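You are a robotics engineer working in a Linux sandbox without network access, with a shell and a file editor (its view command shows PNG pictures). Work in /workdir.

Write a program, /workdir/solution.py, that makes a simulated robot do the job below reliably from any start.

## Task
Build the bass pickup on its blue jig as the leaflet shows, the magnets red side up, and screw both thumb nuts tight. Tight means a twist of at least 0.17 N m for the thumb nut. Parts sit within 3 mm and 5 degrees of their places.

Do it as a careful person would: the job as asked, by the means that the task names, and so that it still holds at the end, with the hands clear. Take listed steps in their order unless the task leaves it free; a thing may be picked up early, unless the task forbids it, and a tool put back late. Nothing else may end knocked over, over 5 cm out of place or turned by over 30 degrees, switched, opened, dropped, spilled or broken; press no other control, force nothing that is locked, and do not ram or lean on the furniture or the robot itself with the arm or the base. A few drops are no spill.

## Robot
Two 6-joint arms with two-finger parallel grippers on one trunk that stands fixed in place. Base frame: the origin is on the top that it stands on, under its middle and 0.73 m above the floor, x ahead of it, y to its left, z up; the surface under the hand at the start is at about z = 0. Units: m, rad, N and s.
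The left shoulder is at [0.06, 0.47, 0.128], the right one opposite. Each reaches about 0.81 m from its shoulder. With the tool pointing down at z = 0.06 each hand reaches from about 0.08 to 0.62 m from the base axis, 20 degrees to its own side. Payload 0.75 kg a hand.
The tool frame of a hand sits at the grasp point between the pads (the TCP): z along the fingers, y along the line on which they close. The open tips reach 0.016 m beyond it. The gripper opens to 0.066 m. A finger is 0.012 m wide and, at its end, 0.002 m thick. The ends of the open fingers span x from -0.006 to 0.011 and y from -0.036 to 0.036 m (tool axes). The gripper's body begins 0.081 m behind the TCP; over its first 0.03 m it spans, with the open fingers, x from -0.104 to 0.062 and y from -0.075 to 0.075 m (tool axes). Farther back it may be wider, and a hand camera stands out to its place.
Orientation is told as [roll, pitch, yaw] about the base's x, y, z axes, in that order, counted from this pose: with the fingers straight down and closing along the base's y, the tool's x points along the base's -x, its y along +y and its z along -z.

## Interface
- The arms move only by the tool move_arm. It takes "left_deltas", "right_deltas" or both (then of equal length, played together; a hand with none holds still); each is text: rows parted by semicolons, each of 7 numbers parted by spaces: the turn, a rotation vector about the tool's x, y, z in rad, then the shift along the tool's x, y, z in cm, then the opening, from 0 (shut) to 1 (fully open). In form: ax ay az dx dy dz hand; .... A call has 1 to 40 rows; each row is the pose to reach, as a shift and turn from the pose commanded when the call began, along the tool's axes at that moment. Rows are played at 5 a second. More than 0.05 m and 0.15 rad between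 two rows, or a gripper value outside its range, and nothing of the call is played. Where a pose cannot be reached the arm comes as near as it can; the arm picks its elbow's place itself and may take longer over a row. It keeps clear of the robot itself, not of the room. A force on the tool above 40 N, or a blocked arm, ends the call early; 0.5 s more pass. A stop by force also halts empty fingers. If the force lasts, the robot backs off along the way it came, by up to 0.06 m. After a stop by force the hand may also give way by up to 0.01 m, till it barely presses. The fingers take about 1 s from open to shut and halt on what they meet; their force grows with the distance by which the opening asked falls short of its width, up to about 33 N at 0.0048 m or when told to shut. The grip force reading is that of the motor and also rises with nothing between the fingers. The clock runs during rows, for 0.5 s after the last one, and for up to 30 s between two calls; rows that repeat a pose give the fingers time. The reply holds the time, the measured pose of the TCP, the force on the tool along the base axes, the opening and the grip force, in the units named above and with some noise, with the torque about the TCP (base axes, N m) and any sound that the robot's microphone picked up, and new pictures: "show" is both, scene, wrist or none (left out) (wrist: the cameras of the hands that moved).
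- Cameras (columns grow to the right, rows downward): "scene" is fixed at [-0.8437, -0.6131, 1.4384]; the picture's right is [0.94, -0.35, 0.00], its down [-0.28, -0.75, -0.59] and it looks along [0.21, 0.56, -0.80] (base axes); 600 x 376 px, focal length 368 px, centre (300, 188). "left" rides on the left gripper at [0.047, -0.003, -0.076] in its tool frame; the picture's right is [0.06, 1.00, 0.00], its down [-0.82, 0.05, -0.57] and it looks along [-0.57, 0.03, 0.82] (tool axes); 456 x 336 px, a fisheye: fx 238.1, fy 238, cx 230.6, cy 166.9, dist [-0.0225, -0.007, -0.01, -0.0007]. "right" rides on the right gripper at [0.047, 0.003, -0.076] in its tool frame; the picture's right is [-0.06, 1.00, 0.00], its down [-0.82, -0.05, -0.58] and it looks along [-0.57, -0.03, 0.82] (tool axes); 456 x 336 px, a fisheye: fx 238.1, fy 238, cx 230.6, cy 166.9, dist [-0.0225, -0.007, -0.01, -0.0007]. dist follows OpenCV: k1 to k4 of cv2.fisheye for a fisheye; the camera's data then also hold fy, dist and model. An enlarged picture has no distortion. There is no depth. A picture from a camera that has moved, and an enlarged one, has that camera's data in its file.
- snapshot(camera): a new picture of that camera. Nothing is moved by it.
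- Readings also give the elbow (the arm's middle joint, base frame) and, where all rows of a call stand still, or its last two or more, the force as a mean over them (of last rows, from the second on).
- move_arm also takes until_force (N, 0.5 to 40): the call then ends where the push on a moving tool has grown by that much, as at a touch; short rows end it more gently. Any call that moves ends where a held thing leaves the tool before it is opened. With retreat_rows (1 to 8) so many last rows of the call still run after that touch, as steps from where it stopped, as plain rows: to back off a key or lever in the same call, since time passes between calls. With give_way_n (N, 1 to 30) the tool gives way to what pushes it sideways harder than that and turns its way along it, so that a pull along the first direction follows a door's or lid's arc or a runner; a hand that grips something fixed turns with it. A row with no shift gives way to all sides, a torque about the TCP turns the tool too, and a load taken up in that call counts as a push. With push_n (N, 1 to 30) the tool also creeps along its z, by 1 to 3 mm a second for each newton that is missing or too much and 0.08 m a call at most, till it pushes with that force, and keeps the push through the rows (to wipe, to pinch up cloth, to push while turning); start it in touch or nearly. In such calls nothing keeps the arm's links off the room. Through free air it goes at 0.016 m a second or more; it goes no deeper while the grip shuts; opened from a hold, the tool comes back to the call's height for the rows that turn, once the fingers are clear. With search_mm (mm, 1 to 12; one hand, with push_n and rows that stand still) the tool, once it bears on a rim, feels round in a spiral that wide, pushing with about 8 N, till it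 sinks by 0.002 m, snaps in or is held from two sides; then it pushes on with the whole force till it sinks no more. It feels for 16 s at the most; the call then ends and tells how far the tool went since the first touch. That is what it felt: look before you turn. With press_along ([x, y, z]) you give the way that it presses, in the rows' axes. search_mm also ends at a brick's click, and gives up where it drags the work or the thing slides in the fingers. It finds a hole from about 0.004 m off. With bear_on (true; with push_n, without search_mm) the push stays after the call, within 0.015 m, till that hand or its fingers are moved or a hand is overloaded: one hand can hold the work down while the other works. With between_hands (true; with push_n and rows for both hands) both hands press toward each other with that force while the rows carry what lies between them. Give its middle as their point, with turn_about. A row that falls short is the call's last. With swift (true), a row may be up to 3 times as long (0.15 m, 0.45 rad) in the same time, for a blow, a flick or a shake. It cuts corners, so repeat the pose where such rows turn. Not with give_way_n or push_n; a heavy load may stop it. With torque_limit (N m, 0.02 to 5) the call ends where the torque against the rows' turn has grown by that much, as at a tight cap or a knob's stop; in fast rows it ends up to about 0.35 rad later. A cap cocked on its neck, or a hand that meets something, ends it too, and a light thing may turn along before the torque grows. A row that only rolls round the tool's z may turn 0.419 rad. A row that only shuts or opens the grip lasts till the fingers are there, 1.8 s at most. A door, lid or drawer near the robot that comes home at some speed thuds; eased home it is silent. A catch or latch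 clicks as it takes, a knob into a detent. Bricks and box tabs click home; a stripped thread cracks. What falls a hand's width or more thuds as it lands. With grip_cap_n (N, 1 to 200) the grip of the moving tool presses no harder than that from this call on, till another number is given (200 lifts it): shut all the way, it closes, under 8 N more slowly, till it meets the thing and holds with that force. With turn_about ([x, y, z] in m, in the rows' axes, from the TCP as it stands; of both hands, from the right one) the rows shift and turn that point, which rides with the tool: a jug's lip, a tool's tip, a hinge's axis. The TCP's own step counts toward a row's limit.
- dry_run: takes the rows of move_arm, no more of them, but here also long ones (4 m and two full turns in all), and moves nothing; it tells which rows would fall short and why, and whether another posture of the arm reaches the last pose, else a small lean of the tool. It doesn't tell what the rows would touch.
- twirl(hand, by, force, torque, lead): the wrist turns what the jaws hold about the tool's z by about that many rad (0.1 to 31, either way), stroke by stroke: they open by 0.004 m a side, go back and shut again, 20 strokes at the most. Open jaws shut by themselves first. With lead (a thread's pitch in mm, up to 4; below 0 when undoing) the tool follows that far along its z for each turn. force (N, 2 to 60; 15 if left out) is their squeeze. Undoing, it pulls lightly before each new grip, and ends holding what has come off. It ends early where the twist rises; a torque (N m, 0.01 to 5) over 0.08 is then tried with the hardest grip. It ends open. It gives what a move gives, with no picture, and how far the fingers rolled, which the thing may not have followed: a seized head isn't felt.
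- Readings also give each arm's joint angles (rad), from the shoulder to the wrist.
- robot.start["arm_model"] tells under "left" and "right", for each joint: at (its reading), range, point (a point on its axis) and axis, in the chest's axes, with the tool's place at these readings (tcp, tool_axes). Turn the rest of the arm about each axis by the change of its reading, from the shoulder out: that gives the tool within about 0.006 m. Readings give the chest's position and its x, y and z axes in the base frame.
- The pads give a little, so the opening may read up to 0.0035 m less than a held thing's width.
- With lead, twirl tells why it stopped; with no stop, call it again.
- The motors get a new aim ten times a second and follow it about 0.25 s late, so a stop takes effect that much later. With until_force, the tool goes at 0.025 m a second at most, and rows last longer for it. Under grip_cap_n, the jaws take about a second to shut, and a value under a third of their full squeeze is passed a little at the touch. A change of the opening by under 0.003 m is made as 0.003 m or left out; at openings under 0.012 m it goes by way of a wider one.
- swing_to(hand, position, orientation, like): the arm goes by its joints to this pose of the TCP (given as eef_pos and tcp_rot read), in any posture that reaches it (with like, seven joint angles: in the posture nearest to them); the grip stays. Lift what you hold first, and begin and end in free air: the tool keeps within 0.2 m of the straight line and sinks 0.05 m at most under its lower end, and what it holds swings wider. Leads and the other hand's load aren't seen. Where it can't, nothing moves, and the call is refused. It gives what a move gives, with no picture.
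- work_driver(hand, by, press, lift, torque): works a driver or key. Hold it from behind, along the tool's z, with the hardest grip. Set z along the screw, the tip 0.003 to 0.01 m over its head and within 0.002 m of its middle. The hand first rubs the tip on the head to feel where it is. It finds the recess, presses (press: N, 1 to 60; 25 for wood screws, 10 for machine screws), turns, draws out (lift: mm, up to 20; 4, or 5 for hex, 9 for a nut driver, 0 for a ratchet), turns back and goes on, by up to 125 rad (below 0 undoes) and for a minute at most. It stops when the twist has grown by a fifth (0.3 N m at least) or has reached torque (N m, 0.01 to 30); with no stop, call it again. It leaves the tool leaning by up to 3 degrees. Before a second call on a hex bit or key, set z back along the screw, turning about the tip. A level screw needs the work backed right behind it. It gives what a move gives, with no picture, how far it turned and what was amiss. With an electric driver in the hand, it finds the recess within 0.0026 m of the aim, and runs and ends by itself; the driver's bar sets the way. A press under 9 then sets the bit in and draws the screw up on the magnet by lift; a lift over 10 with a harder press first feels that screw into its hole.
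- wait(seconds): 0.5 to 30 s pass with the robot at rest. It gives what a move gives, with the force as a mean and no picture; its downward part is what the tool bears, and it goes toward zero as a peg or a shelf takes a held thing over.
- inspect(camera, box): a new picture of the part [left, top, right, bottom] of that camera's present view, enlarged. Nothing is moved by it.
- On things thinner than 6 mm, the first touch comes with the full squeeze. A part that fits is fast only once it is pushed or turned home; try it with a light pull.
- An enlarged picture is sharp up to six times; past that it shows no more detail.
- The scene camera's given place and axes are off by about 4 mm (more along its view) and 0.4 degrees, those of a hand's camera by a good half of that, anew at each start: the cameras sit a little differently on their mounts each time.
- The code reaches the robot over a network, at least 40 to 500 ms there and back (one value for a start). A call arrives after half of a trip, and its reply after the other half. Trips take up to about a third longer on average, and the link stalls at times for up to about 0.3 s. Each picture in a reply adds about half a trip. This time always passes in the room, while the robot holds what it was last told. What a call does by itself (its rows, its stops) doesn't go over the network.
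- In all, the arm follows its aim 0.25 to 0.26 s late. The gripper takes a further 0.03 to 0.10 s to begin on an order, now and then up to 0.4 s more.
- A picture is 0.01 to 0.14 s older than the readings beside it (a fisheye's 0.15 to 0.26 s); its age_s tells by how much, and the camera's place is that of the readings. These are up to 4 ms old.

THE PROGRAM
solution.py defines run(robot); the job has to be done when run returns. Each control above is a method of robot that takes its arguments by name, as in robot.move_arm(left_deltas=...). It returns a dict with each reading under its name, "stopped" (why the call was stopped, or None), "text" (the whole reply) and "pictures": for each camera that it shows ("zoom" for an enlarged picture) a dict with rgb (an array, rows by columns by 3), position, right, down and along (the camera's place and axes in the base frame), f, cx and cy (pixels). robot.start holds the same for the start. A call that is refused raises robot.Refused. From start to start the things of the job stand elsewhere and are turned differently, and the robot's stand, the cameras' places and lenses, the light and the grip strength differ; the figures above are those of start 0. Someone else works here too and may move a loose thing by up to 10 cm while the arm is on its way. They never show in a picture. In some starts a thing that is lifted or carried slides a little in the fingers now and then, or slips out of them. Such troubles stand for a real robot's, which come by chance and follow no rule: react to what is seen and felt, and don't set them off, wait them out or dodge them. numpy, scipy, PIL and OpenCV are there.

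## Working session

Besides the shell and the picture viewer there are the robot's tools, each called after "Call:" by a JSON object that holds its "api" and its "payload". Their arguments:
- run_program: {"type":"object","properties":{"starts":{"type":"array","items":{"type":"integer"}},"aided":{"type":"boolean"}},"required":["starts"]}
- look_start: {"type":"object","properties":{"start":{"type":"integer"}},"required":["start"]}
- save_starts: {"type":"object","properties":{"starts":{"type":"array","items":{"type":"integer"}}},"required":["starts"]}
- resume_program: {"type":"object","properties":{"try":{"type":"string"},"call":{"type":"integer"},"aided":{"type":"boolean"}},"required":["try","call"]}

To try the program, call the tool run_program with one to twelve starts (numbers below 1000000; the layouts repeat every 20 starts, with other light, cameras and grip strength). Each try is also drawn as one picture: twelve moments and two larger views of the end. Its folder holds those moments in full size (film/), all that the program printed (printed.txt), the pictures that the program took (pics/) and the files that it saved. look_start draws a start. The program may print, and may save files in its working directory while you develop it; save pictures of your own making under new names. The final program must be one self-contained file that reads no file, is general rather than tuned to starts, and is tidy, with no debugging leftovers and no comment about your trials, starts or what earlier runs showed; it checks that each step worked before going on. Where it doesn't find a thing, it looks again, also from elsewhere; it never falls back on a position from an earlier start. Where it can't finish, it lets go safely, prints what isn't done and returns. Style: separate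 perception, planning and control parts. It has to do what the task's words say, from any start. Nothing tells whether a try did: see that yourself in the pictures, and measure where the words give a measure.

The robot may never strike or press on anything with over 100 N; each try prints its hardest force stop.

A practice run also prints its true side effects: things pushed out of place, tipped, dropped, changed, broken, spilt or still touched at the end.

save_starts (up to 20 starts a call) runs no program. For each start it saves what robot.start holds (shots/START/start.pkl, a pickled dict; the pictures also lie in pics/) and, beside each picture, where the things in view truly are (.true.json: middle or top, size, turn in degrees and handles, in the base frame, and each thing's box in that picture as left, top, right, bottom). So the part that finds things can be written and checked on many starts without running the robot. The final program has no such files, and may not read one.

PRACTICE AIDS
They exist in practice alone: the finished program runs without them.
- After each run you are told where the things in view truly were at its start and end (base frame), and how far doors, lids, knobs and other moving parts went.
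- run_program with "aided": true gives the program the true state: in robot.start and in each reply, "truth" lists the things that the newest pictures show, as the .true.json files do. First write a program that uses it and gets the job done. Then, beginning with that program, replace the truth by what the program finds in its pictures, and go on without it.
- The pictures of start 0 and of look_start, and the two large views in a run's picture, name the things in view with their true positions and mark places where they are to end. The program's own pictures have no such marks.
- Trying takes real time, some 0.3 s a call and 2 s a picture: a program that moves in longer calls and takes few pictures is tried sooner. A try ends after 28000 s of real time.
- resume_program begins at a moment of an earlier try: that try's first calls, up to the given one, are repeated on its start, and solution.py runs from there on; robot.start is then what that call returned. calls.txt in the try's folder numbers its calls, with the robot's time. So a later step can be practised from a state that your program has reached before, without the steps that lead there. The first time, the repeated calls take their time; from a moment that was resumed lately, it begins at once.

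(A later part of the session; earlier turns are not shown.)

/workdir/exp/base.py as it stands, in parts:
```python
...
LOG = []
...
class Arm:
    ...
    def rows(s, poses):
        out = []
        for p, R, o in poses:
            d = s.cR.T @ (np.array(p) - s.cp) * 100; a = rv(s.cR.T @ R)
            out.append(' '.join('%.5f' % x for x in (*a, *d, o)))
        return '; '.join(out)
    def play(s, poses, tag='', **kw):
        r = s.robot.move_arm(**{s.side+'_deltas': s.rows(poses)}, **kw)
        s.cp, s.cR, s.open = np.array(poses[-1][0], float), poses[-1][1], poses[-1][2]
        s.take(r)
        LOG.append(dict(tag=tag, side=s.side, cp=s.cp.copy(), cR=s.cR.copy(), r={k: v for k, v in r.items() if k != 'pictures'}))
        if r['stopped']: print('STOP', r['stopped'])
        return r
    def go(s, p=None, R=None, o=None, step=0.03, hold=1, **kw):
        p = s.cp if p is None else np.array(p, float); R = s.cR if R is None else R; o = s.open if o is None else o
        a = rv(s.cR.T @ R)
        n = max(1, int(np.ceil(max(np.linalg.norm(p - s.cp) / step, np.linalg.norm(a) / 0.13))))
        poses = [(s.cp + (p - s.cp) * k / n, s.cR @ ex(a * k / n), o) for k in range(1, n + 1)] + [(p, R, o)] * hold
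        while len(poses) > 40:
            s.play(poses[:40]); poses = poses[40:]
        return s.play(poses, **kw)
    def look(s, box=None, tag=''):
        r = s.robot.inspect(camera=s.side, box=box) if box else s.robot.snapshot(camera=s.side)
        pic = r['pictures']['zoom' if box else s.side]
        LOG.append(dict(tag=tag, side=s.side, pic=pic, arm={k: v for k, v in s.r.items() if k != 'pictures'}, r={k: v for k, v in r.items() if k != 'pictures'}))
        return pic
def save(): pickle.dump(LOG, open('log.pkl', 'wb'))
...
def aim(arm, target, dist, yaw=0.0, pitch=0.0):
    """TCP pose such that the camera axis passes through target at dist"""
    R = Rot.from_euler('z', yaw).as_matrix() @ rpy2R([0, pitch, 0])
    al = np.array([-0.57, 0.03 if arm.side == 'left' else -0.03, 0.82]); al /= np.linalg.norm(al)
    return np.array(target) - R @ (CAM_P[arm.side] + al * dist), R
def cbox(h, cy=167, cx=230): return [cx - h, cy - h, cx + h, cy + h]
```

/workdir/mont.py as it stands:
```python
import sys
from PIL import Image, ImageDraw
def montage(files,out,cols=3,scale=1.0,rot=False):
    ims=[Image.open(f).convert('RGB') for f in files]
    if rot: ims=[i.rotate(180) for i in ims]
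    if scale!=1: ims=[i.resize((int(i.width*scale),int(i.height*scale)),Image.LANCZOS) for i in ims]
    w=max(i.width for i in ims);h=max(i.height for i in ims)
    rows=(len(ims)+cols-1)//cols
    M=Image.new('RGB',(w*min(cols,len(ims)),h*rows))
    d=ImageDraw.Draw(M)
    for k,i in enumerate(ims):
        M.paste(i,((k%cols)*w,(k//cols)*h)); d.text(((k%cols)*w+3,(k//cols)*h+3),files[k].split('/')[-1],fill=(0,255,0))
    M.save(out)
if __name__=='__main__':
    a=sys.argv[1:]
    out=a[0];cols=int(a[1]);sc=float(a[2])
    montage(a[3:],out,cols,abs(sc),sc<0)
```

Call:
{"api": "run_program", "payload": {"starts": [0,13], "aided": true}}

```text
start 0: the program ran to its end; ended at 96 s after 71 calls; force stops 0; side effects: none; picture: runs/005_start0/film.png
truly, at the start (base frame, m): baseplate middle [0.23, 0.24, 0.021], turned -90.0 degrees; spacer frame middle [0.315, 0.24, 0.024], turned -90.0 degrees; bar magnet middle [0.388, 0.275, 0.023], turned -90.0 degrees; bar magnet middle [0.388, 0.205, 0.023], turned -90.0 degrees; wound coil middle [0.166, -0.162, 0.015], turned -98.0 degrees; wound coil middle [0.429, -0.203, 0.021], turned -92.0 degrees; pole piece middle [0.384, -0.043, 0.025], turned 57.0 degrees; pole piece middle [0.465, -0.234, 0.025], turned -45.0 degrees; pole piece middle [0.234, -0.257, 0.025], turned 106.0 degrees; pole piece middle [0.316, -0.244, 0.025], turned 46.0 degrees; pole piece middle [0.438, -0.102, 0.025], turned -175.0 degrees; pole piece middle [0.431, -0.139, 0.025], turned 178.0 degrees; pole piece middle [0.219, -0.128, 0.025], turned -166.0 degrees; pole piece middle [0.379, -0.271, 0.025], turned -151.0 degrees; pickup cover middle [0.428, 0.035, 0.02], turned -90.0 degrees; thumb nut middle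 [0.132, -0.059, 0.013], turned -101.0 degrees
truly, at the end (base frame, m): baseplate middle [0.23, 0.24, 0.021], turned -90.0 degrees; spacer frame middle [0.315, 0.24, 0.024], turned -90.0 degrees; bar magnet middle [0.388, 0.275, 0.023], turned -90.0 degrees; bar magnet middle [0.388, 0.205, 0.023], turned -90.0 degrees; wound coil middle [0.166, -0.162, 0.015], turned -98.0 degrees; wound coil middle [0.429, -0.203, 0.021], turned -92.0 degrees; pole piece middle [0.384, -0.043, 0.025], turned 57.0 degrees; pole piece middle [0.465, -0.234, 0.025], turned -45.0 degrees; pole piece middle [0.234, -0.257, 0.025], turned 106.0 degrees; pole piece middle [0.316, -0.244, 0.025], turned 46.0 degrees; pole piece middle [0.438, -0.102, 0.025], turned -175.0 degrees; pole piece middle [0.431, -0.139, 0.025], turned 178.0 degrees; pole piece middle [0.219, -0.128, 0.025], turned -166.0 degrees; pole piece middle [0.379, -0.271, 0.025], turned -151.0 degrees; pickup cover middle [0.428, 0.035, 0.02], turned -90.0 degrees; thumb nut middle [0.132, -0.059, 0.013], turned -101.0 degrees
0 1 [32.5 -1.1  1.3] [ 0.11  0.11 -0.17] [-2.4  2.9 -0.5]
0 2 [32.7 -1.1  1.3] [ 0.11 -0.   -0.17] [-2.3  3.5 -1.3]
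0 3 [32.8 -1.2  1.1] [ 0.11 -0.   -0.17] [-2.6  2.9 -1.3]
0 4 [34.4 -1.4  1.1] [ 0.11 -0.   -0.17] [-3.   3.8  0. ]
0 6 [36.3 -0.5  0.8] [ 0.11  0.   -0.06] [-1.6  3.7 -2.3]
0 5 [37.  -1.4  1.3] [ 0.    0.   -0.17] [-0.8  1.2 -0.5]
0 4 [37.  -1.3  1.3] [ 0.    0.   -0.17] [-0.2 -0.1  0.3]
0 3 [36.9 -1.2  0.5] [ 0.    0.   -0.17] [ 1.4 -3.   1.3]
0 2 [36.7 -0.6 -1. ] [ 0.11  0.11 -0.17] [ 2.2 -1.6  0.6]
0 0 [36.3  0.  -2.7] [ 0.29  0.23 -0.11] [ 1.6 -2.6 -0.3]
0 -2 [34.9  1.6 -6.2] [ 0.69  0.4  -0.05] [ 2.6 -4.5  0.3]
0 0 [34.2  2.1 -6.7] [ 0.8   0.46 -0.05] [-0.8  1.9 -1.9]
1 1 [34.4  1.5 -6.4] [ 0.69  0.4  -0.05] [ 2.7 -3.  -0.1]
1 2 [34.4  1.6 -6.3] [ 0.69  0.4  -0.05] [ 2.1 -3.   0.4]
1 3 [34.2  1.7 -6.8] [ 0.69  0.4  -0.05] [ 2.1 -4.   0.6]
1 4 [33.6  3.1 -9.2] [ 0.92  0.63 -0.05] [ 2.2 -4.9 -0.1]
1 6 [32.5  4.3 -9. ] [ 0.92  0.52 -0.05] [ 2.4 -4.7  0. ]
1 5 [32.5  4.5 -8.9] [ 0.92  0.52 -0.05] [ 1.  -2.1 -0.9]
1 4 [32.3  4.8 -8.6] [ 0.97  0.63 -0.05] [-1.1  0.7 -1.8]
1 3 [32.8  4.1 -7.4] [ 0.8   0.52 -0.05] [-0.7  1.7 -1.5]
1 2 [32.9  4.  -6.9] [ 0.8   0.52 -0.05] [-0.5  1.3 -1.9]
1 0 [34.4  1.7 -1.1] [ 0.29  0.23 -0.06] [-2.3  3.8 -0.6]
1 -2 [35.2  0.2  1.1] [ 0.11  0.   -0.06] [-2.7  3.5 -0.9]
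1 0 [35.2  0.1  1.2] [ 0.11  0.   -0.06] [-0.1  1.4  0.1]
2 1 [35.1  0.2  1.1] [ 0.11  0.   -0.06] [-1.6  3.  -0.6]
2 2 [34.8  0.5  1.2] [ 0.23  0.11 -0.06] [-2.1  3.4  0.7]
2 3 [34.8  0.4  1.2] [ 0.23  0.11 -0.06] [-0.1 -0.3 -0.2]
2 4 [34.8  0.4  1.2] [ 0.23  0.11 -0.06] [-0.4  0.  -0.1]
2 6 [34.2  1.6  1.5] [ 0.52  0.29 -0.06] [-1.3  1.6 -0.2]
2 5 [34.3  1.5  1.7] [ 0.52  0.29 -0.06] [-0.8  0.8 -1.4]
2 4 [34.5  1.1  1.7] [ 0.4   0.23 -0.06] [-0.1 -0.5  0.3]
2 3 [34.6  0.8  1.6] [ 0.29  0.11 -0.06] [ 0.8 -0.9  0. ]
2 2 [34.9  0.4  1.5] [ 0.17  0.   -0.06] [ 1.1 -0.9  0.6]
2 0 [35.1 -0.1  0.3] [ 0.11  0.   -0.06] [ 1.4 -2.   1.1]
2 -2 [35.2 -0.2 -0.5] [ 0.   -0.11 -0.06] [ 1.  -1.   1.1]
2 0 [35.1  0.  -0.8] [ 0.    0.   -0.06] [ 0.5 -1.   0.4]
153.92772936820984

start 13: the program ran to its end; ended at 96 s after 71 calls; force stops 0; side effects: none; picture: runs/005_start13/film.png
truly, at the start (base frame, m): baseplate middle [0.23, 0.24, 0.021], turned -90.0 degrees; spacer frame middle [0.315, 0.24, 0.024], turned -90.0 degrees; bar magnet middle [0.388, 0.275, 0.023], turned -90.0 degrees; bar magnet middle [0.388, 0.205, 0.023], turned -90.0 degrees; wound coil middle [0.15, 0.164, 0.011], turned 100.0 degrees; wound coil middle [0.274, -0.17, 0.025], turned -90.0 degrees; pole piece middle [0.417, -0.228, 0.025], turned 7.0 degrees; pole piece middle [0.422, -0.179, 0.025], turned 35.0 degrees; pole piece middle [0.299, -0.267, 0.025], turned 127.0 degrees; pole piece middle [0.223, -0.216, 0.025], turned 140.0 degrees; pole piece middle [0.485, -0.027, 0.025], turned -76.0 degrees; pole piece middle [0.407, -0.3, 0.025], turned -35.0 degrees; pole piece middle [0.484, -0.148, 0.025], turned 165.0 degrees; pole piece middle [0.463, -0.261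, 0.025], turned -23.0 degrees; pickup cover middle [0.408, 0.038, 0.02], turned -90.0 degrees; thumb nut middle [0.171, 0.072, 0.025], turned -20.0 degrees
truly, at the end (base frame, m): baseplate middle [0.23, 0.24, 0.021], turned -90.0 degrees; spacer frame middle [0.315, 0.24, 0.024], turned -90.0 degrees; bar magnet middle [0.388, 0.275, 0.023], turned -90.0 degrees; bar magnet middle [0.388, 0.205, 0.023], turned -90.0 degrees; wound coil middle [0.15, 0.164, 0.011], turned 100.0 degrees; wound coil middle [0.274, -0.17, 0.025], turned -90.0 degrees; pole piece middle [0.417, -0.228, 0.025], turned 7.0 degrees; pole piece middle [0.422, -0.179, 0.025], turned 35.0 degrees; pole piece middle [0.299, -0.267, 0.025], turned 127.0 degrees; pole piece middle [0.223, -0.216, 0.025], turned 140.0 degrees; pole piece middle [0.407, -0.3, 0.025], turned -35.0 degrees; pole piece middle [0.484, -0.148, 0.025], turned 165.0 degrees; pole piece middle [0.463, -0.261, 0.025], turned -23.0 degrees; pickup cover middle [0.408, 0.038, 0.02], turned -90.0 degrees; thumb nut middle [0.171, 0.072, 0.025], turned -20.0 degrees; thumb nut middle [0.2, -0.062, 0.025], turned -164.0 degrees
0 1 [33.6 -0.2  0.8] [ 0.11 -0.11  0.17] [-3.3  4.  -0.6]
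0 2 [35.3 -0.2  1.1] [ 0.11 -0.11  0.17] [-2.6  3.8 -1.6]
0 3 [35.7 -0.4  1.2] [ 0.11 -0.11  0.17] [-3.4  3.7 -1.2]
0 4 [36.7 -0.1  1.1] [ 0.11 -0.11  0.17] [-2.9  4.4 -1.2]
0 6 [39.1  0.   1.2] [ 0.11 -0.11  0.17] [-3.1  4.4 -0.4]
0 5 [39.4  0.1  1.2] [ 0.11 -0.11  0.17] [-1.3  1.8  0.1]
0 4 [39.4  0.1  1.2] [ 0.11 -0.11  0.17] [-1.8  3.9 -1.5]
0 3 [39.5  0.1  1.2] [ 0.11 -0.11  0.17] [-0.6  0.7  0.7]
0 2 [39.6  0.   1.1] [ 0.   -0.23  0.17] [ 0.7 -1.4  0.7]
0 0 [38.8  1.2 -1.9] [0.29 0.   0.17] [ 1.6 -3.   0.5]
0 -2 [37.5  1.1 -4.2] [0.4  0.06 0.17] [ 2.9 -3.1  1. ]
0 0 [37.3  1.2 -4.2] [0.52 0.06 0.17] [-1.   1.2  0.6]
1 1 [37.3  1.2 -4.1] [0.52 0.06 0.17] [ 2.1 -2.6  0.9]
1 2 [37.3  1.2 -4.1] [0.52 0.06 0.17] [ 1.7 -3.2  1.1]
1 3 [36.3  2.4 -6.5] [0.69 0.29 0.17] [ 2.8 -4.7  0.6]
1 4 [36.   3.  -7.7] [0.8  0.29 0.17] [ 1.9 -4.8 -0.3]
1 6 [34.7  4.8 -8.6] [0.92 0.4  0.18] [ 3.7 -5.   0.3]
1 5 [34.7  4.9 -8.5] [0.92 0.4  0.18] [ 1.7 -2.1 -0.4]
1 4 [34.7  5.2 -7.9] [0.92 0.4  0.18] [-1.5  0.9 -0.7]
1 3 [34.8  5.1 -7.6] [0.92 0.4  0.18] [-1.2  0.3 -1.3]
1 2 [35.7  3.7 -4.3] [0.57 0.23 0.17] [-1.3  2.2 -1. ]
1 0 [36.7  2.  -0.7] [ 0.23 -0.06  0.17] [-1.6  3.5 -0.1]
1 -2 [37.8  0.3  0.7] [ 0.11 -0.06  0.17] [-3.1  4.9 -1. ]
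1 0 [37.9  0.   0.7] [ 0.   -0.23  0.17] [-0.3 -0.3  0.4]
2 1 [37.8  0.   0.5] [ 0.12 -0.23  0.17] [ 2.2 -1.8  1.4]
2 2 [37.6  0.4  0.5] [ 0.17 -0.11  0.17] [ 0.5 -1.6  0.1]
2 3 [37.   1.3  0.6] [0.4  0.   0.17] [-0.9  0.5 -0.3]
2 4 [36.7  1.8  0.7] [0.57 0.12 0.17] [-1.2  1.4 -0.9]
2 6 [36.5  2.   0.6] [0.57 0.17 0.17] [ 0.2  0.9 -1. ]
2 5 [36.5  2.   0.7] [0.57 0.17 0.17] [ 0.   0.9 -0.7]
2 4 [36.6  1.7  0.9] [0.46 0.12 0.17] [ 0.6 -0.7  0.3]
2 3 [36.8  1.4  1.1] [0.4  0.   0.17] [ 0.  -1.7  0.4]
2 2 [37.1  1.   1.1] [0.29 0.   0.17] [ 0.2 -0.4  0.6]
2 0 [37.3  0.2 -0.1] [ 0.12 -0.23  0.17] [ 1.6 -1.9  0.6]
2 -2 [37.6 -0.1 -0.9] [ 0.   -0.23  0.17] [ 0.8 -1.9  0.9]
2 0 [37.1  0.5 -1.1] [ 0.23 -0.11  0.17] [-1.   1.9 -1.2]
155.256840467453
```

```bash
cd /workdir; ls runs; cat runs/005*/printed.txt
```

```text
002_start1
003_start0
004_start0
005_start0
005_start13
0 1 [32.5 -1.1  1.3] [ 0.11  0.11 -0.17] [-2.4  2.9 -0.5]
0 2 [32.7 -1.1  1.3] [ 0.11 -0.   -0.17] [-2.3  3.5 -1.3]
0 3 [32.8 -1.2  1.1] [ 0.11 -0.   -0.17] [-2.6  2.9 -1.3]
0 4 [34.4 -1.4  1.1] [ 0.11 -0.   -0.17] [-3.   3.8  0. ]
0 6 [36.3 -0.5  0.8] [ 0.11  0.   -0.06] [-1.6  3.7 -2.3]
0 5 [37.  -1.4  1.3] [ 0.    0.   -0.17] [-0.8  1.2 -0.5]
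0 4 [37.  -1.3  1.3] [ 0.    0.   -0.17] [-0.2 -0.1  0.3]
0 3 [36.9 -1.2  0.5] [ 0.    0.   -0.17] [ 1.4 -3.   1.3]
0 2 [36.7 -0.6 -1. ] [ 0.11  0.11 -0.17] [ 2.2 -1.6  0.6]
0 0 [36.3  0.  -2.7] [ 0.29  0.23 -0.11] [ 1.6 -2.6 -0.3]
0 -2 [34.9  1.6 -6.2] [ 0.69  0.4  -0.05] [ 2.6 -4.5  0.3]
0 0 [34.2  2.1 -6.7] [ 0.8   0.46 -0.05] [-0.8  1.9 -1.9]
1 1 [34.4  1.5 -6.4] [ 0.69  0.4  -0.05] [ 2.7 -3.  -0.1]
1 2 [34.4  1.6 -6.3] [ 0.69  0.4  -0.05] [ 2.1 -3.   0.4]
1 3 [34.2  1.7 -6.8] [ 0.69  0.4  -0.05] [ 2.1 -4.   0.6]
1 4 [33.6  3.1 -9.2] [ 0.92  0.63 -0.05] [ 2.2 -4.9 -0.1]
1 6 [32.5  4.3 -9. ] [ 0.92  0.52 -0.05] [ 2.4 -4.7  0. ]
1 5 [32.5  4.5 -8.9] [ 0.92  0.52 -0.05] [ 1.  -2.1 -0.9]
1 4 [32.3  4.8 -8.6] [ 0.97  0.63 -0.05] [-1.1  0.7 -1.8]
1 3 [32.8  4.1 -7.4] [ 0.8   0.52 -0.05] [-0.7  1.7 -1.5]
1 2 [32.9  4.  -6.9] [ 0.8   0.52 -0.05] [-0.5  1.3 -1.9]
1 0 [34.4  1.7 -1.1] [ 0.29  0.23 -0.06] [-2.3  3.8 -0.6]
1 -2 [35.2  0.2  1.1] [ 0.11  0.   -0.06] [-2.7  3.5 -0.9]
1 0 [35.2  0.1  1.2] [ 0.11  0.   -0.06] [-0.1  1.4  0.1]
2 1 [35.1  0.2  1.1] [ 0.11  0.   -0.06] [-1.6  3.  -0.6]
2 2 [34.8  0.5  1.2] [ 0.23  0.11 -0.06] [-2.1  3.4  0.7]
2 3 [34.8  0.4  1.2] [ 0.23  0.11 -0.06] [-0.1 -0.3 -0.2]
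2 4 [34.8  0.4  1.2] [ 0.23  0.11 -0.06] [-0.4  0.  -0.1]
2 6 [34.2  1.6  1.5] [ 0.52  0.29 -0.06] [-1.3  1.6 -0.2]
2 5 [34.3  1.5  1.7] [ 0.52  0.29 -0.06] [-0.8  0.8 -1.4]
2 4 [34.5  1.1  1.7] [ 0.4   0.23 -0.06] [-0.1 -0.5  0.3]
2 3 [34.6  0.8  1.6] [ 0.29  0.11 -0.06] [ 0.8 -0.9  0. ]
2 2 [34.9  0.4  1.5] [ 0.17  0.   -0.06] [ 1.1 -0.9  0.6]
2 0 [35.1 -0.1  0.3] [ 0.11  0.   -0.06] [ 1.4 -2.   1.1]
2 -2 [35.2 -0.2 -0.5] [ 0.   -0.11 -0.06] [ 1.  -1.   1.1]
2 0 [35.1  0.  -0.8] [ 0.    0.   -0.06] [ 0.5 -1.   0.4]
153.92772936820984
0 1 [33.6 -0.2  0.8] [ 0.11 -0.11  0.17] [-3.3  4.  -0.6]
0 2 [35.3 -0.2  1.1] [ 0.11 -0.11  0.17] [-2.6  3.8 -1.6]
0 3 [35.7 -0.4  1.2] [ 0.11 -0.11  0.17] [-3.4  3.7 -1.2]
0 4 [36.7 -0.1  1.1] [ 0.11 -0.11  0.17] [-2.9  4.4 -1.2]
0 6 [39.1  0.   1.2] [ 0.11 -0.11  0.17] [-3.1  4.4 -0.4]
0 5 [39.4  0.1  1.2] [ 0.11 -0.11  0.17] [-1.3  1.8  0.1]
0 4 [39.4  0.1  1.2] [ 0.11 -0.11  0.17] [-1.8  3.9 -1.5]
0 3 [39.5  0.1  1.2] [ 0.11 -0.11  0.17] [-0.6  0.7  0.7]
0 2 [39.6  0.   1.1] [ 0.   -0.23  0.17] [ 0.7 -1.4  0.7]
0 0 [38.8  1.2 -1.9] [0.29 0.   0.17] [ 1.6 -3.   0.5]
0 -2 [37.5  1.1 -4.2] [0.4  0.06 0.17] [ 2.9 -3.1  1. ]
0 0 [37.3  1.2 -4.2] [0.52 0.06 0.17] [-1.   1.2  0.6]
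1 1 [37.3  1.2 -4.1] [0.52 0.06 0.17] [ 2.1 -2.6  0.9]
1 2 [37.3  1.2 -4.1] [0.52 0.06 0.17] [ 1.7 -3.2  1.1]
1 3 [36.3  2.4 -6.5] [0.69 0.29 0.17] [ 2.8 -4.7  0.6]
1 4 [36.   3.  -7.7] [0.8  0.29 0.17] [ 1.9 -4.8 -0.3]
1 6 [34.7  4.8 -8.6] [0.92 0.4  0.18] [ 3.7 -5.   0.3]
1 5 [34.7  4.9 -8.5] [0.92 0.4  0.18] [ 1.7 -2.1 -0.4]
1 4 [34.7  5.2 -7.9] [0.92 0.4  0.18] [-1.5  0.9 -0.7]
1 3 [34.8  5.1 -7.6] [0.92 0.4  0.18] [-1.2  0.3 -1.3]
1 2 [35.7  3.7 -4.3] [0.57 0.23 0.17] [-1.3  2.2 -1. ]
1 0 [36.7  2.  -0.7] [ 0.23 -0.06  0.17] [-1.6  3.5 -0.1]
1 -2 [37.8  0.3  0.7] [ 0.11 -0.06  0.17] [-3.1  4.9 -1. ]
1 0 [37.9  0.   0.7] [ 0.   -0.23  0.17] [-0.3 -0.3  0.4]
2 1 [37.8  0.   0.5] [ 0.12 -0.23  0.17] [ 2.2 -1.8  1.4]
2 2 [37.6  0.4  0.5] [ 0.17 -0.11  0.17] [ 0.5 -1.6  0.1]
2 3 [37.   1.3  0.6] [0.4  0.   0.17] [-0.9  0.5 -0.3]
2 4 [36.7  1.8  0.7] [0.57 0.12 0.17] [-1.2  1.4 -0.9]
2 6 [36.5  2.   0.6] [0.57 0.17 0.17] [ 0.2  0.9 -1. ]
2 5 [36.5  2.   0.7] [0.57 0.17 0.17] [ 0.   0.9 -0.7]
2 4 [36.6  1.7  0.9] [0.46 0.12 0.17] [ 0.6 -0.7  0.3]
2 3 [36.8  1.4  1.1] [0.4  0.   0.17] [ 0.  -1.7  0.4]
2 2 [37.1  1.   1.1] [0.29 0.   0.17] [ 0.2 -0.4  0.6]
2 0 [37.3  0.2 -0.1] [ 0.12 -0.23  0.17] [ 1.6 -1.9  0.6]
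2 -2 [37.6 -0.1 -0.9] [ 0.   -0.23  0.17] [ 0.8 -1.9  0.9]
2 0 [37.1  0.5 -1.1] [ 0.23 -0.11  0.17] [-1.   1.9 -1.2]
155.256840467453
```

```bash
cd /workdir; f=(runs/005_start0/pics/*_zoom.png); python3 mont.py view/a.png 3 -1 ${f[@]:0:9};  python3 mont.py view/b.png 4 -0.9 ${f[@]:9:7}
```

```text
(no output)
```

View /workdir/view/a.png

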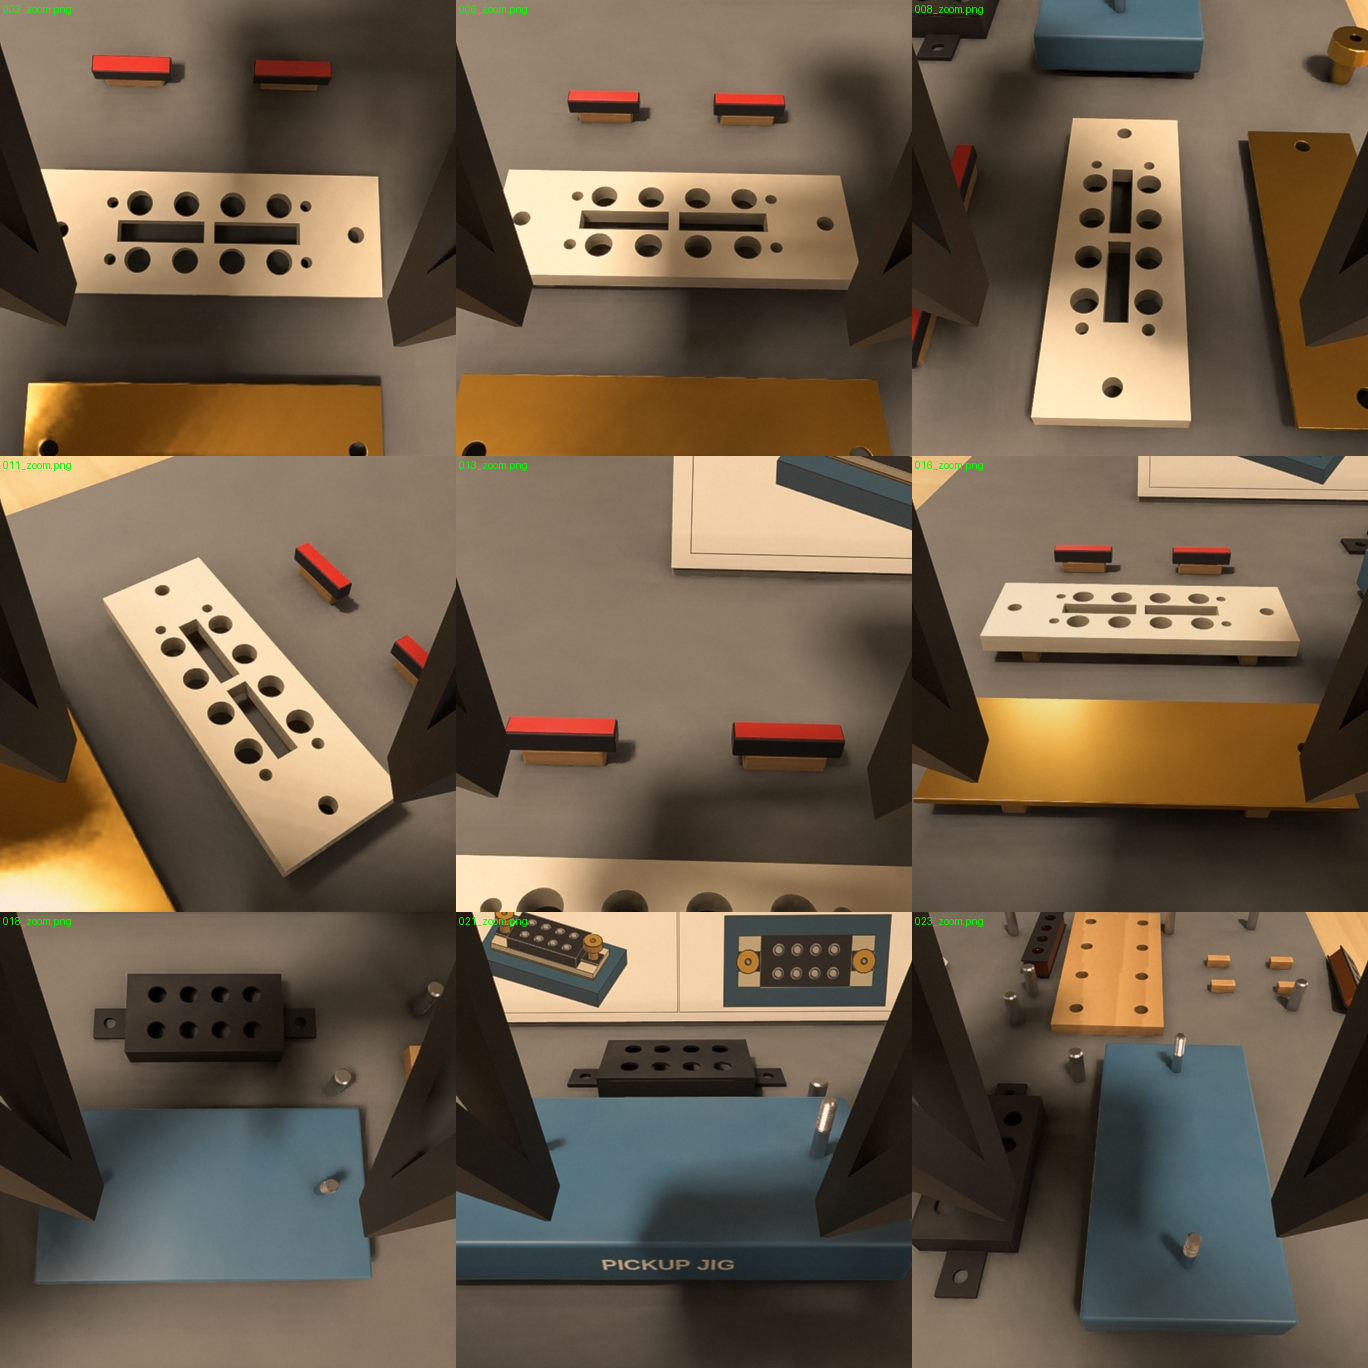

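View /workdir/view/b.png

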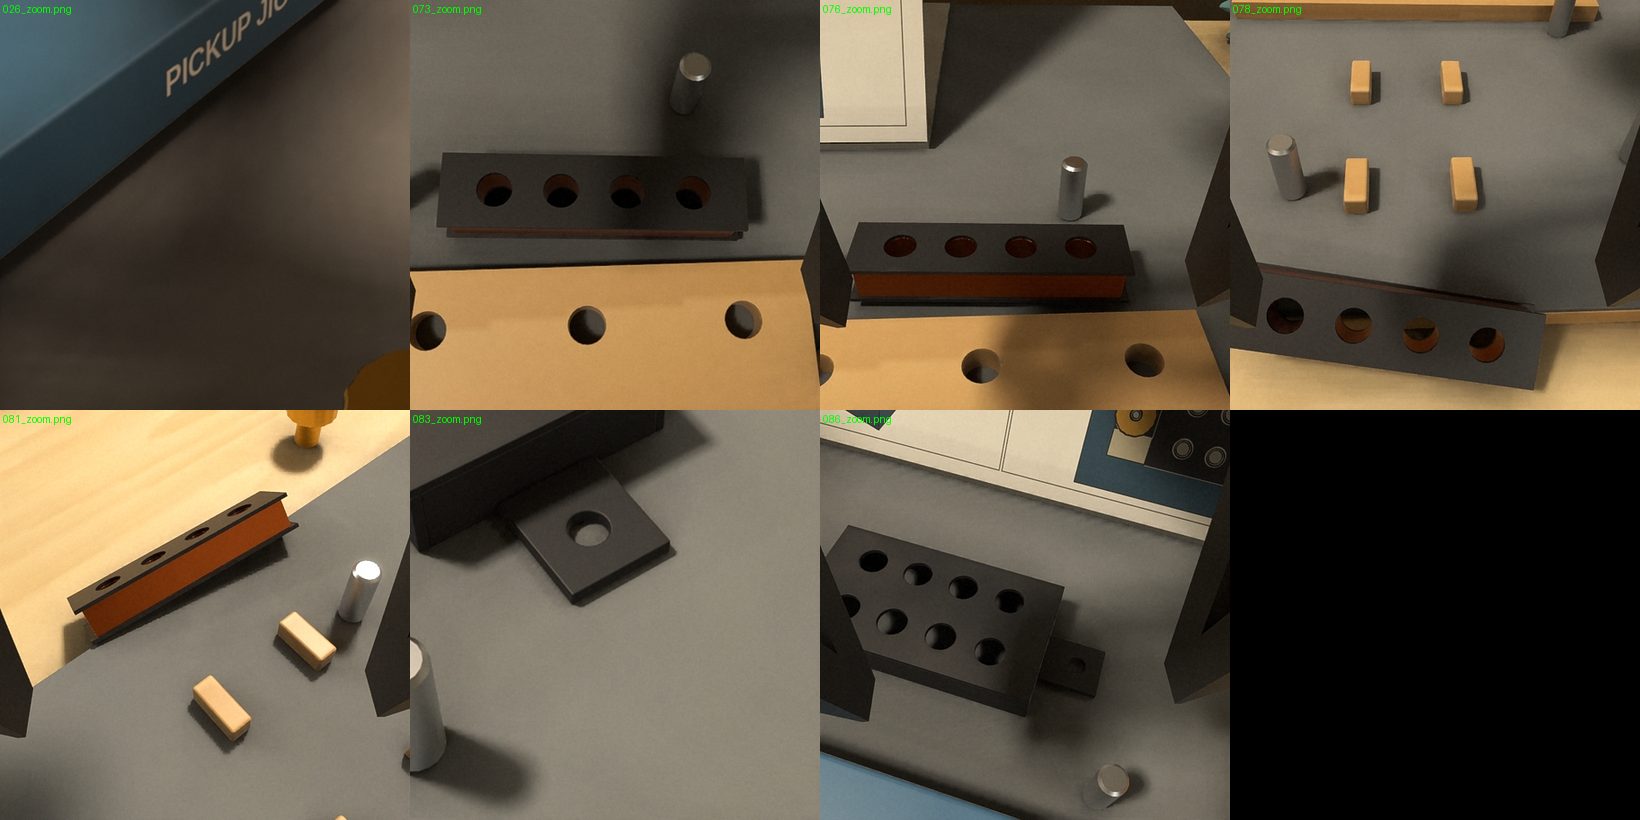

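```bash
cd /workdir; cat > exp/kin.py <<'E'
import numpy as np, pickle
from scipy.spatial.transform import Rotation as Rot
R0 = np.diag([-1.0, 1.0, -1.0])
def rpy2R(r): return Rot.from_euler('xyz', r).as_matrix() @ R0
def rv(R): return Rot.from_matrix(R).as_rotvec()
def ex(v): return Rot.from_rotvec(v).as_matrix()
J=[0,1,3,4,5,6]
class Kin:
    def __init__(s, start, side):
        m=start['arm_model'][side]
        s.at=np.array(m['at'])[J]; s.pt=np.array(m['point'])[J]+[0,0,0.128]; s.ax=np.array(m['axis'])[J]
        s.ax/=np.linalg.norm(s.ax,axis=1)[:,None]
        s.tcp=np.array(m['tcp'])+[0,0,0.128]; s.R=Rot.from_matrix(np.array(m['tool_axes']).T).as_matrix()
    def fk(s,q,jac=False):
        R=np.eye(3);t=np.zeros(3);A=[];P=[]
        for i in range(6):
            A.append(R@s.ax[i]);P.append(R@s.pt[i]+t)
            Ri=ex(s.ax[i]*(q[i]-s.at[i])); t=t+R@(s.pt[i]-Ri@s.pt[i]); R=R@Ri
        p=R@s.tcp+t; Rt=R@s.R
        if jac:
            A=np.array(A);P=np.array(P)
            return p,Rt,np.vstack([np.cross(A,p-P).T,A.T])
        return p,Rt
    def ik(s,p,R,q):
        q=np.array(q,float)
        for _ in range(30):
            pp,RR,Jm=s.fk(q,True); e=np.r_[p-pp,rv(R@RR.T)]
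            if np.abs(e).max()<1e-8: break
            q+=np.clip(np.linalg.solve(Jm.T@Jm+1e-8*np.eye(6),Jm.T@e),-.3,.3)
        return q
E
cat > exp/a1.py <<'E'
import sys; sys.path.insert(0,'exp')
from kin import *
np.set_printoptions(linewidth=200,suppress=True)
log=pickle.load(open('runs/005_start0/log.pkl','rb')); st=pickle.load(open('shots/0/start.pkl','rb'))
K={s:Kin(st,s) for s in('left','right')}
for e in log[:23]+log[-14:]:
    if 'cp' not in e: continue
    s=e['side'];r=e['r'];q=np.array(r[s+'_joint angles'])[J]
    p,R=K[s].fk(q)
    print(s[0],np.round(e['cp'],3),'meas-cmd',np.round((np.array(r[s+'_eef_pos'])-e['cp'])*1e3,1),np.round(rv(rpy2R(r[s+'_tcp_rot'])@e['cR'].T)*57.3,1),'fk-meas',np.round((p-r[s+'_eef_pos'])*1e3,1),np.round(rv(R@rpy2R(r[s+'_tcp_rot']).T)*57.3,1),q, [l for l in r['text'].split('\n') if not l.startswith(('left','right','time','chest'))])
E
python3 exp/a1.py
```

```text
r [ 0.25 -0.3   0.22] meas-cmd [ 1.1  1.4 -1.2] [ 0.   0.1 -0.1] fk-meas [-0.1  0.1  0.3] [ 0.1 -0.1  0. ] [ 0.73  -0.337  1.948  0.002  1.531  0.73 ] []
l [0.293 0.237 0.133] meas-cmd [ 0.7 -0.7  3.8] [-0.5 -0.7 -0. ] fk-meas [ 0.1 -0.2  0.1] [-0.1 -0.1 -0. ] [0.63  0.171 1.726 0.26  1.6   0.586] []
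l [0.248 0.237 0.112] meas-cmd [ 2.3 -0.5 -0.8] [-0.1  0.3 -0.3] fk-meas [ 0.5 -0.1  0.1] [ 0.  -0.1 -0.1] [ 0.883 -0.106  2.094  0.005  1.155  0.874] []
l [0.312 0.307 0.112] meas-cmd [-3.5 -1.3  0.3] [-0.4  0.3 -0.1] fk-meas [-0.1 -0.1  0.2] [-0.1  0.   0. ] [ 0.578 -0.12   2.105  0.01   1.157 -0.997] []
l [0.281 0.182 0.112] meas-cmd [-0.7  2.8  1.2] [ 0.3 -0.  -0.2] fk-meas [ 0.   0.4 -0.2] [-0.   0.  -0.1] [ 0.913  0.075  1.871 -0.002  1.199  1.909] []
l [0.329 0.238 0.09 ] meas-cmd [-1.2 -3.1 -2.6] [-0.2  0.5 -0. ] fk-meas [ 0.2 -0.1  0.3] [ 0.  -0.1  0.1] [ 0.838 -0.014  2.108 -0.281  0.867  1.002] []
l [0.14  0.237 0.09 ] meas-cmd [36.8 -1.  -1.2] [-0.3 -0.2  0. ] fk-meas [-0.1 -0.6  0.5] [-0.1  0.  -0. ] [ 1.332 -0.253  2.361 -0.354  0.984  1.522] []
l [0.283 0.026 0.161] meas-cmd [32.4 -2.3  1.4] [-0.  -0.1 -0.8] fk-meas [ 0.2 -0.1  0.4] [-0.1 -0.1  0. ] [0.93  0.848 0.504 0.347 2.014 1.03 ] []
l [0.225 0.027 0.098] meas-cmd [35.3 -0.2 -7.5] [ 0.9  0.1 -0.3] fk-meas [-0.5  0.2 -0.5] [ 0.1  0.  -0. ] [ 1.264  0.442  1.442 -0.309  1.196  1.36 ] []
l [0.311 0.109 0.139] meas-cmd [31.6  0.3  1.8] [-0.   0.1  0.2] fk-meas [-0.3 -0.2 -0. ] [-0.1  0.   0.1] [ 0.906  0.365  1.363  0.002  1.415 -0.66 ] []
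l [0.165 0.155 0.09 ] meas-cmd [35.9  0.1 -0.9] [ 0.3 -0.3  0. ] fk-meas [-0.3  0.1 -0.4] [ 0.1 -0.  -0.1] [ 1.185 -0.099  2.204 -0.089  0.749  0.237] []
l [0.315 0.03  0.1  ] meas-cmd [32.3 -1.2  1. ] [ 0.1  0.1 -0.1] fk-meas [-0.7 -0.5 -0.3] [-0.  -0.  -0.1] [ 0.995  0.648  1.026  0.     1.47  -0.578] []
l [0.316 0.03  0.1  ] meas-cmd [31.5 -1.1  1.3] [ 0.1  0.1 -0.2] fk-meas [-0.  -0.1 -0.3] [-0.  -0.   0.1] [ 0.993  0.648  1.025  0.     1.471 -0.579] []
l [0.315 0.03  0.1  ] meas-cmd [35.1  0.  -0.8] [ 0.   0.  -0.1] fk-meas [ 0.3 -0.1  0.3] [-0.  -0.1  0. ] [ 0.988  0.649  1.028 -0.002  1.464 -0.583] []
l [0.25 0.3  0.22] meas-cmd [33.8 -2.7  0.9] [-0.1  0.  -0.6] fk-meas [-0.4  0.2  0.1] [ 0.   0.  -0.1] [ 0.656 -0.253  1.866  0.002  1.529  0.644] []
r [ 0.397 -0.201  0.106] meas-cmd [-2.8  1.1  0.7] [-0.1  0.1  0.2] fk-meas [-0.4  0.4  0.3] [0.  0.  0.1] [0.604 0.461 1.354 0.168 1.58  0.579] []
r [ 0.37  -0.201  0.09 ] meas-cmd [ 0.5 -0.3 -3.7] [-0.4  0.5 -0.1] fk-meas [ 0.4 -0.3 -0.2] [-0.   0.1 -0. ] [ 0.815  0.152  1.897 -0.272  0.915  0.963] []
r [ 0.116 -0.16   0.09 ] meas-cmd [25.2 -3.3 -2.7] [-0.4 -2.4 -0.2] fk-meas [-0.1  0.7  0.5] [ 0.1 -0.   0.1] [ 1.339 -0.023  2.087 -0.047  1.073  1.363] []
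r [ 0.205 -0.194  0.09 ] meas-cmd [21.  -5.6  3.7] [ 0.1 -1.9  0.1] fk-meas [ 0.1 -0.   0.2] [-0.  0. -0.] [ 1.038 -0.042  2.086 -0.031  1.08  -1.449] []
r [ 0.359 -0.079  0.09 ] meas-cmd [20.9 -4.5  8.7] [-0.2 -1.5  0.8] fk-meas [ 0.4 -0.2 -0.2] [-0.1  0.  -0.1] [ 0.888  0.536  1.227 -0.024  1.367 -0.12 ] []
r [0.363 0.018 0.108] meas-cmd [ 25.5 -10.6   8.4] [ 0.2 -1.8  2.4] fk-meas [-0.  -0.2 -0.8] [-0.1  0.  -0.1] [ 0.976  1.018  0.281 -0.024  1.824  0.628] []
```

```bash
cd /workdir; cat > exp/e3.py <<'E'
def run(robot):
    L, Rr = Arm(robot, 'left'), Arm(robot, 'right')
    K = Kin(robot.start, 'left')
    fr = np.array([t['centre'] for t in robot.start['truth'] if t['name']=='spacer frame'][0])
    for p, rpy in [([0.14,0.237,0.09],[0,-0.3,0]), ([0.14,0.237,0.09],[0,0,0]), ([0.14,0.237,0.03],[0,0,1.57]), ([0.13,0.0,0.03],[0,0,0]), ([0.13,0.0,0.03],[0,0,-1.57]), ([0.13,0.0,0.03],[0,0,1.57]),([0.13,0.0,0.03],[0,0,3.0]),([0.10,0.1,0.03],[0,0,-1.57])]:
        r = robot.dry_run(left_deltas=L.rows([(p, rpy2R(rpy), 1)])); print(p, rpy, r['text'][:400], [k for k in r if k not in ('text',)][:6])
    p, R = aim(L, fr, 0.17, -1.57, 0)
    L.go(p, R, hold=2); L.look(cbox(95), 'f')
    q0 = K.ik(p, R, L.q[J])
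    def goq(q, hold=0):
        pp, RR = K.fk(q); L.play([(pp, RR, 1)] * (1 + hold), 'q'); LOG[-1]['qc'] = q.copy()
    seq = list(range(0, 30, 3)) + list(range(30, -30, -3)) + list(range(-30, 1, 3))
    for k, v in enumerate(seq):
        goq(q0 + v * 0.001 * np.array([1, 1, -1, 1, 1, 1]))
        if k % 2 == 0: L.look(cbox(95), 'f')
    rng = np.random.default_rng(0)
    # decaying dither
    for k in range(8):
        q = q0 + rng.uniform(-.03, .03, 6)
        amp = [0.02, -0.016, 0.012, -0.009, 0.006, -0.004, 0.002, 0]
        rep = 1 + k % 2
        L.play([(*K.fk(q + a * np.array([1, 1, -1, 1, 1, 1])), 1) for a in amp for _ in range(rep)], 'd%d' % rep); LOG[-1]['qc'] = q.copy()
        L.look(cbox(95), 'f')
    for d, yaw, pitch in [(0.17,0,0),(0.2,1.0,0),(0.25,1.57,0),(0.17,-0.8,0.4),(0.2,-2.3,0),(0.28,-1.57,0.3),(0.2,-1.57,-0.3),(0.25,0.3,0.5),(0.3,0,0),(0.15,-1.57,0)]:
        p, R = aim(L, fr, d, yaw, pitch)
        L.go(p, R, hold=2); L.look(cbox(int(min(110,95*0.2/d))), 'g')
    pickle.dump(robot.start['arm_model'], open('model.pkl','wb'))
    save()
E
cat exp/base.py exp/kin.py exp/e3.py > solution.py
```

```text
(no output)
```

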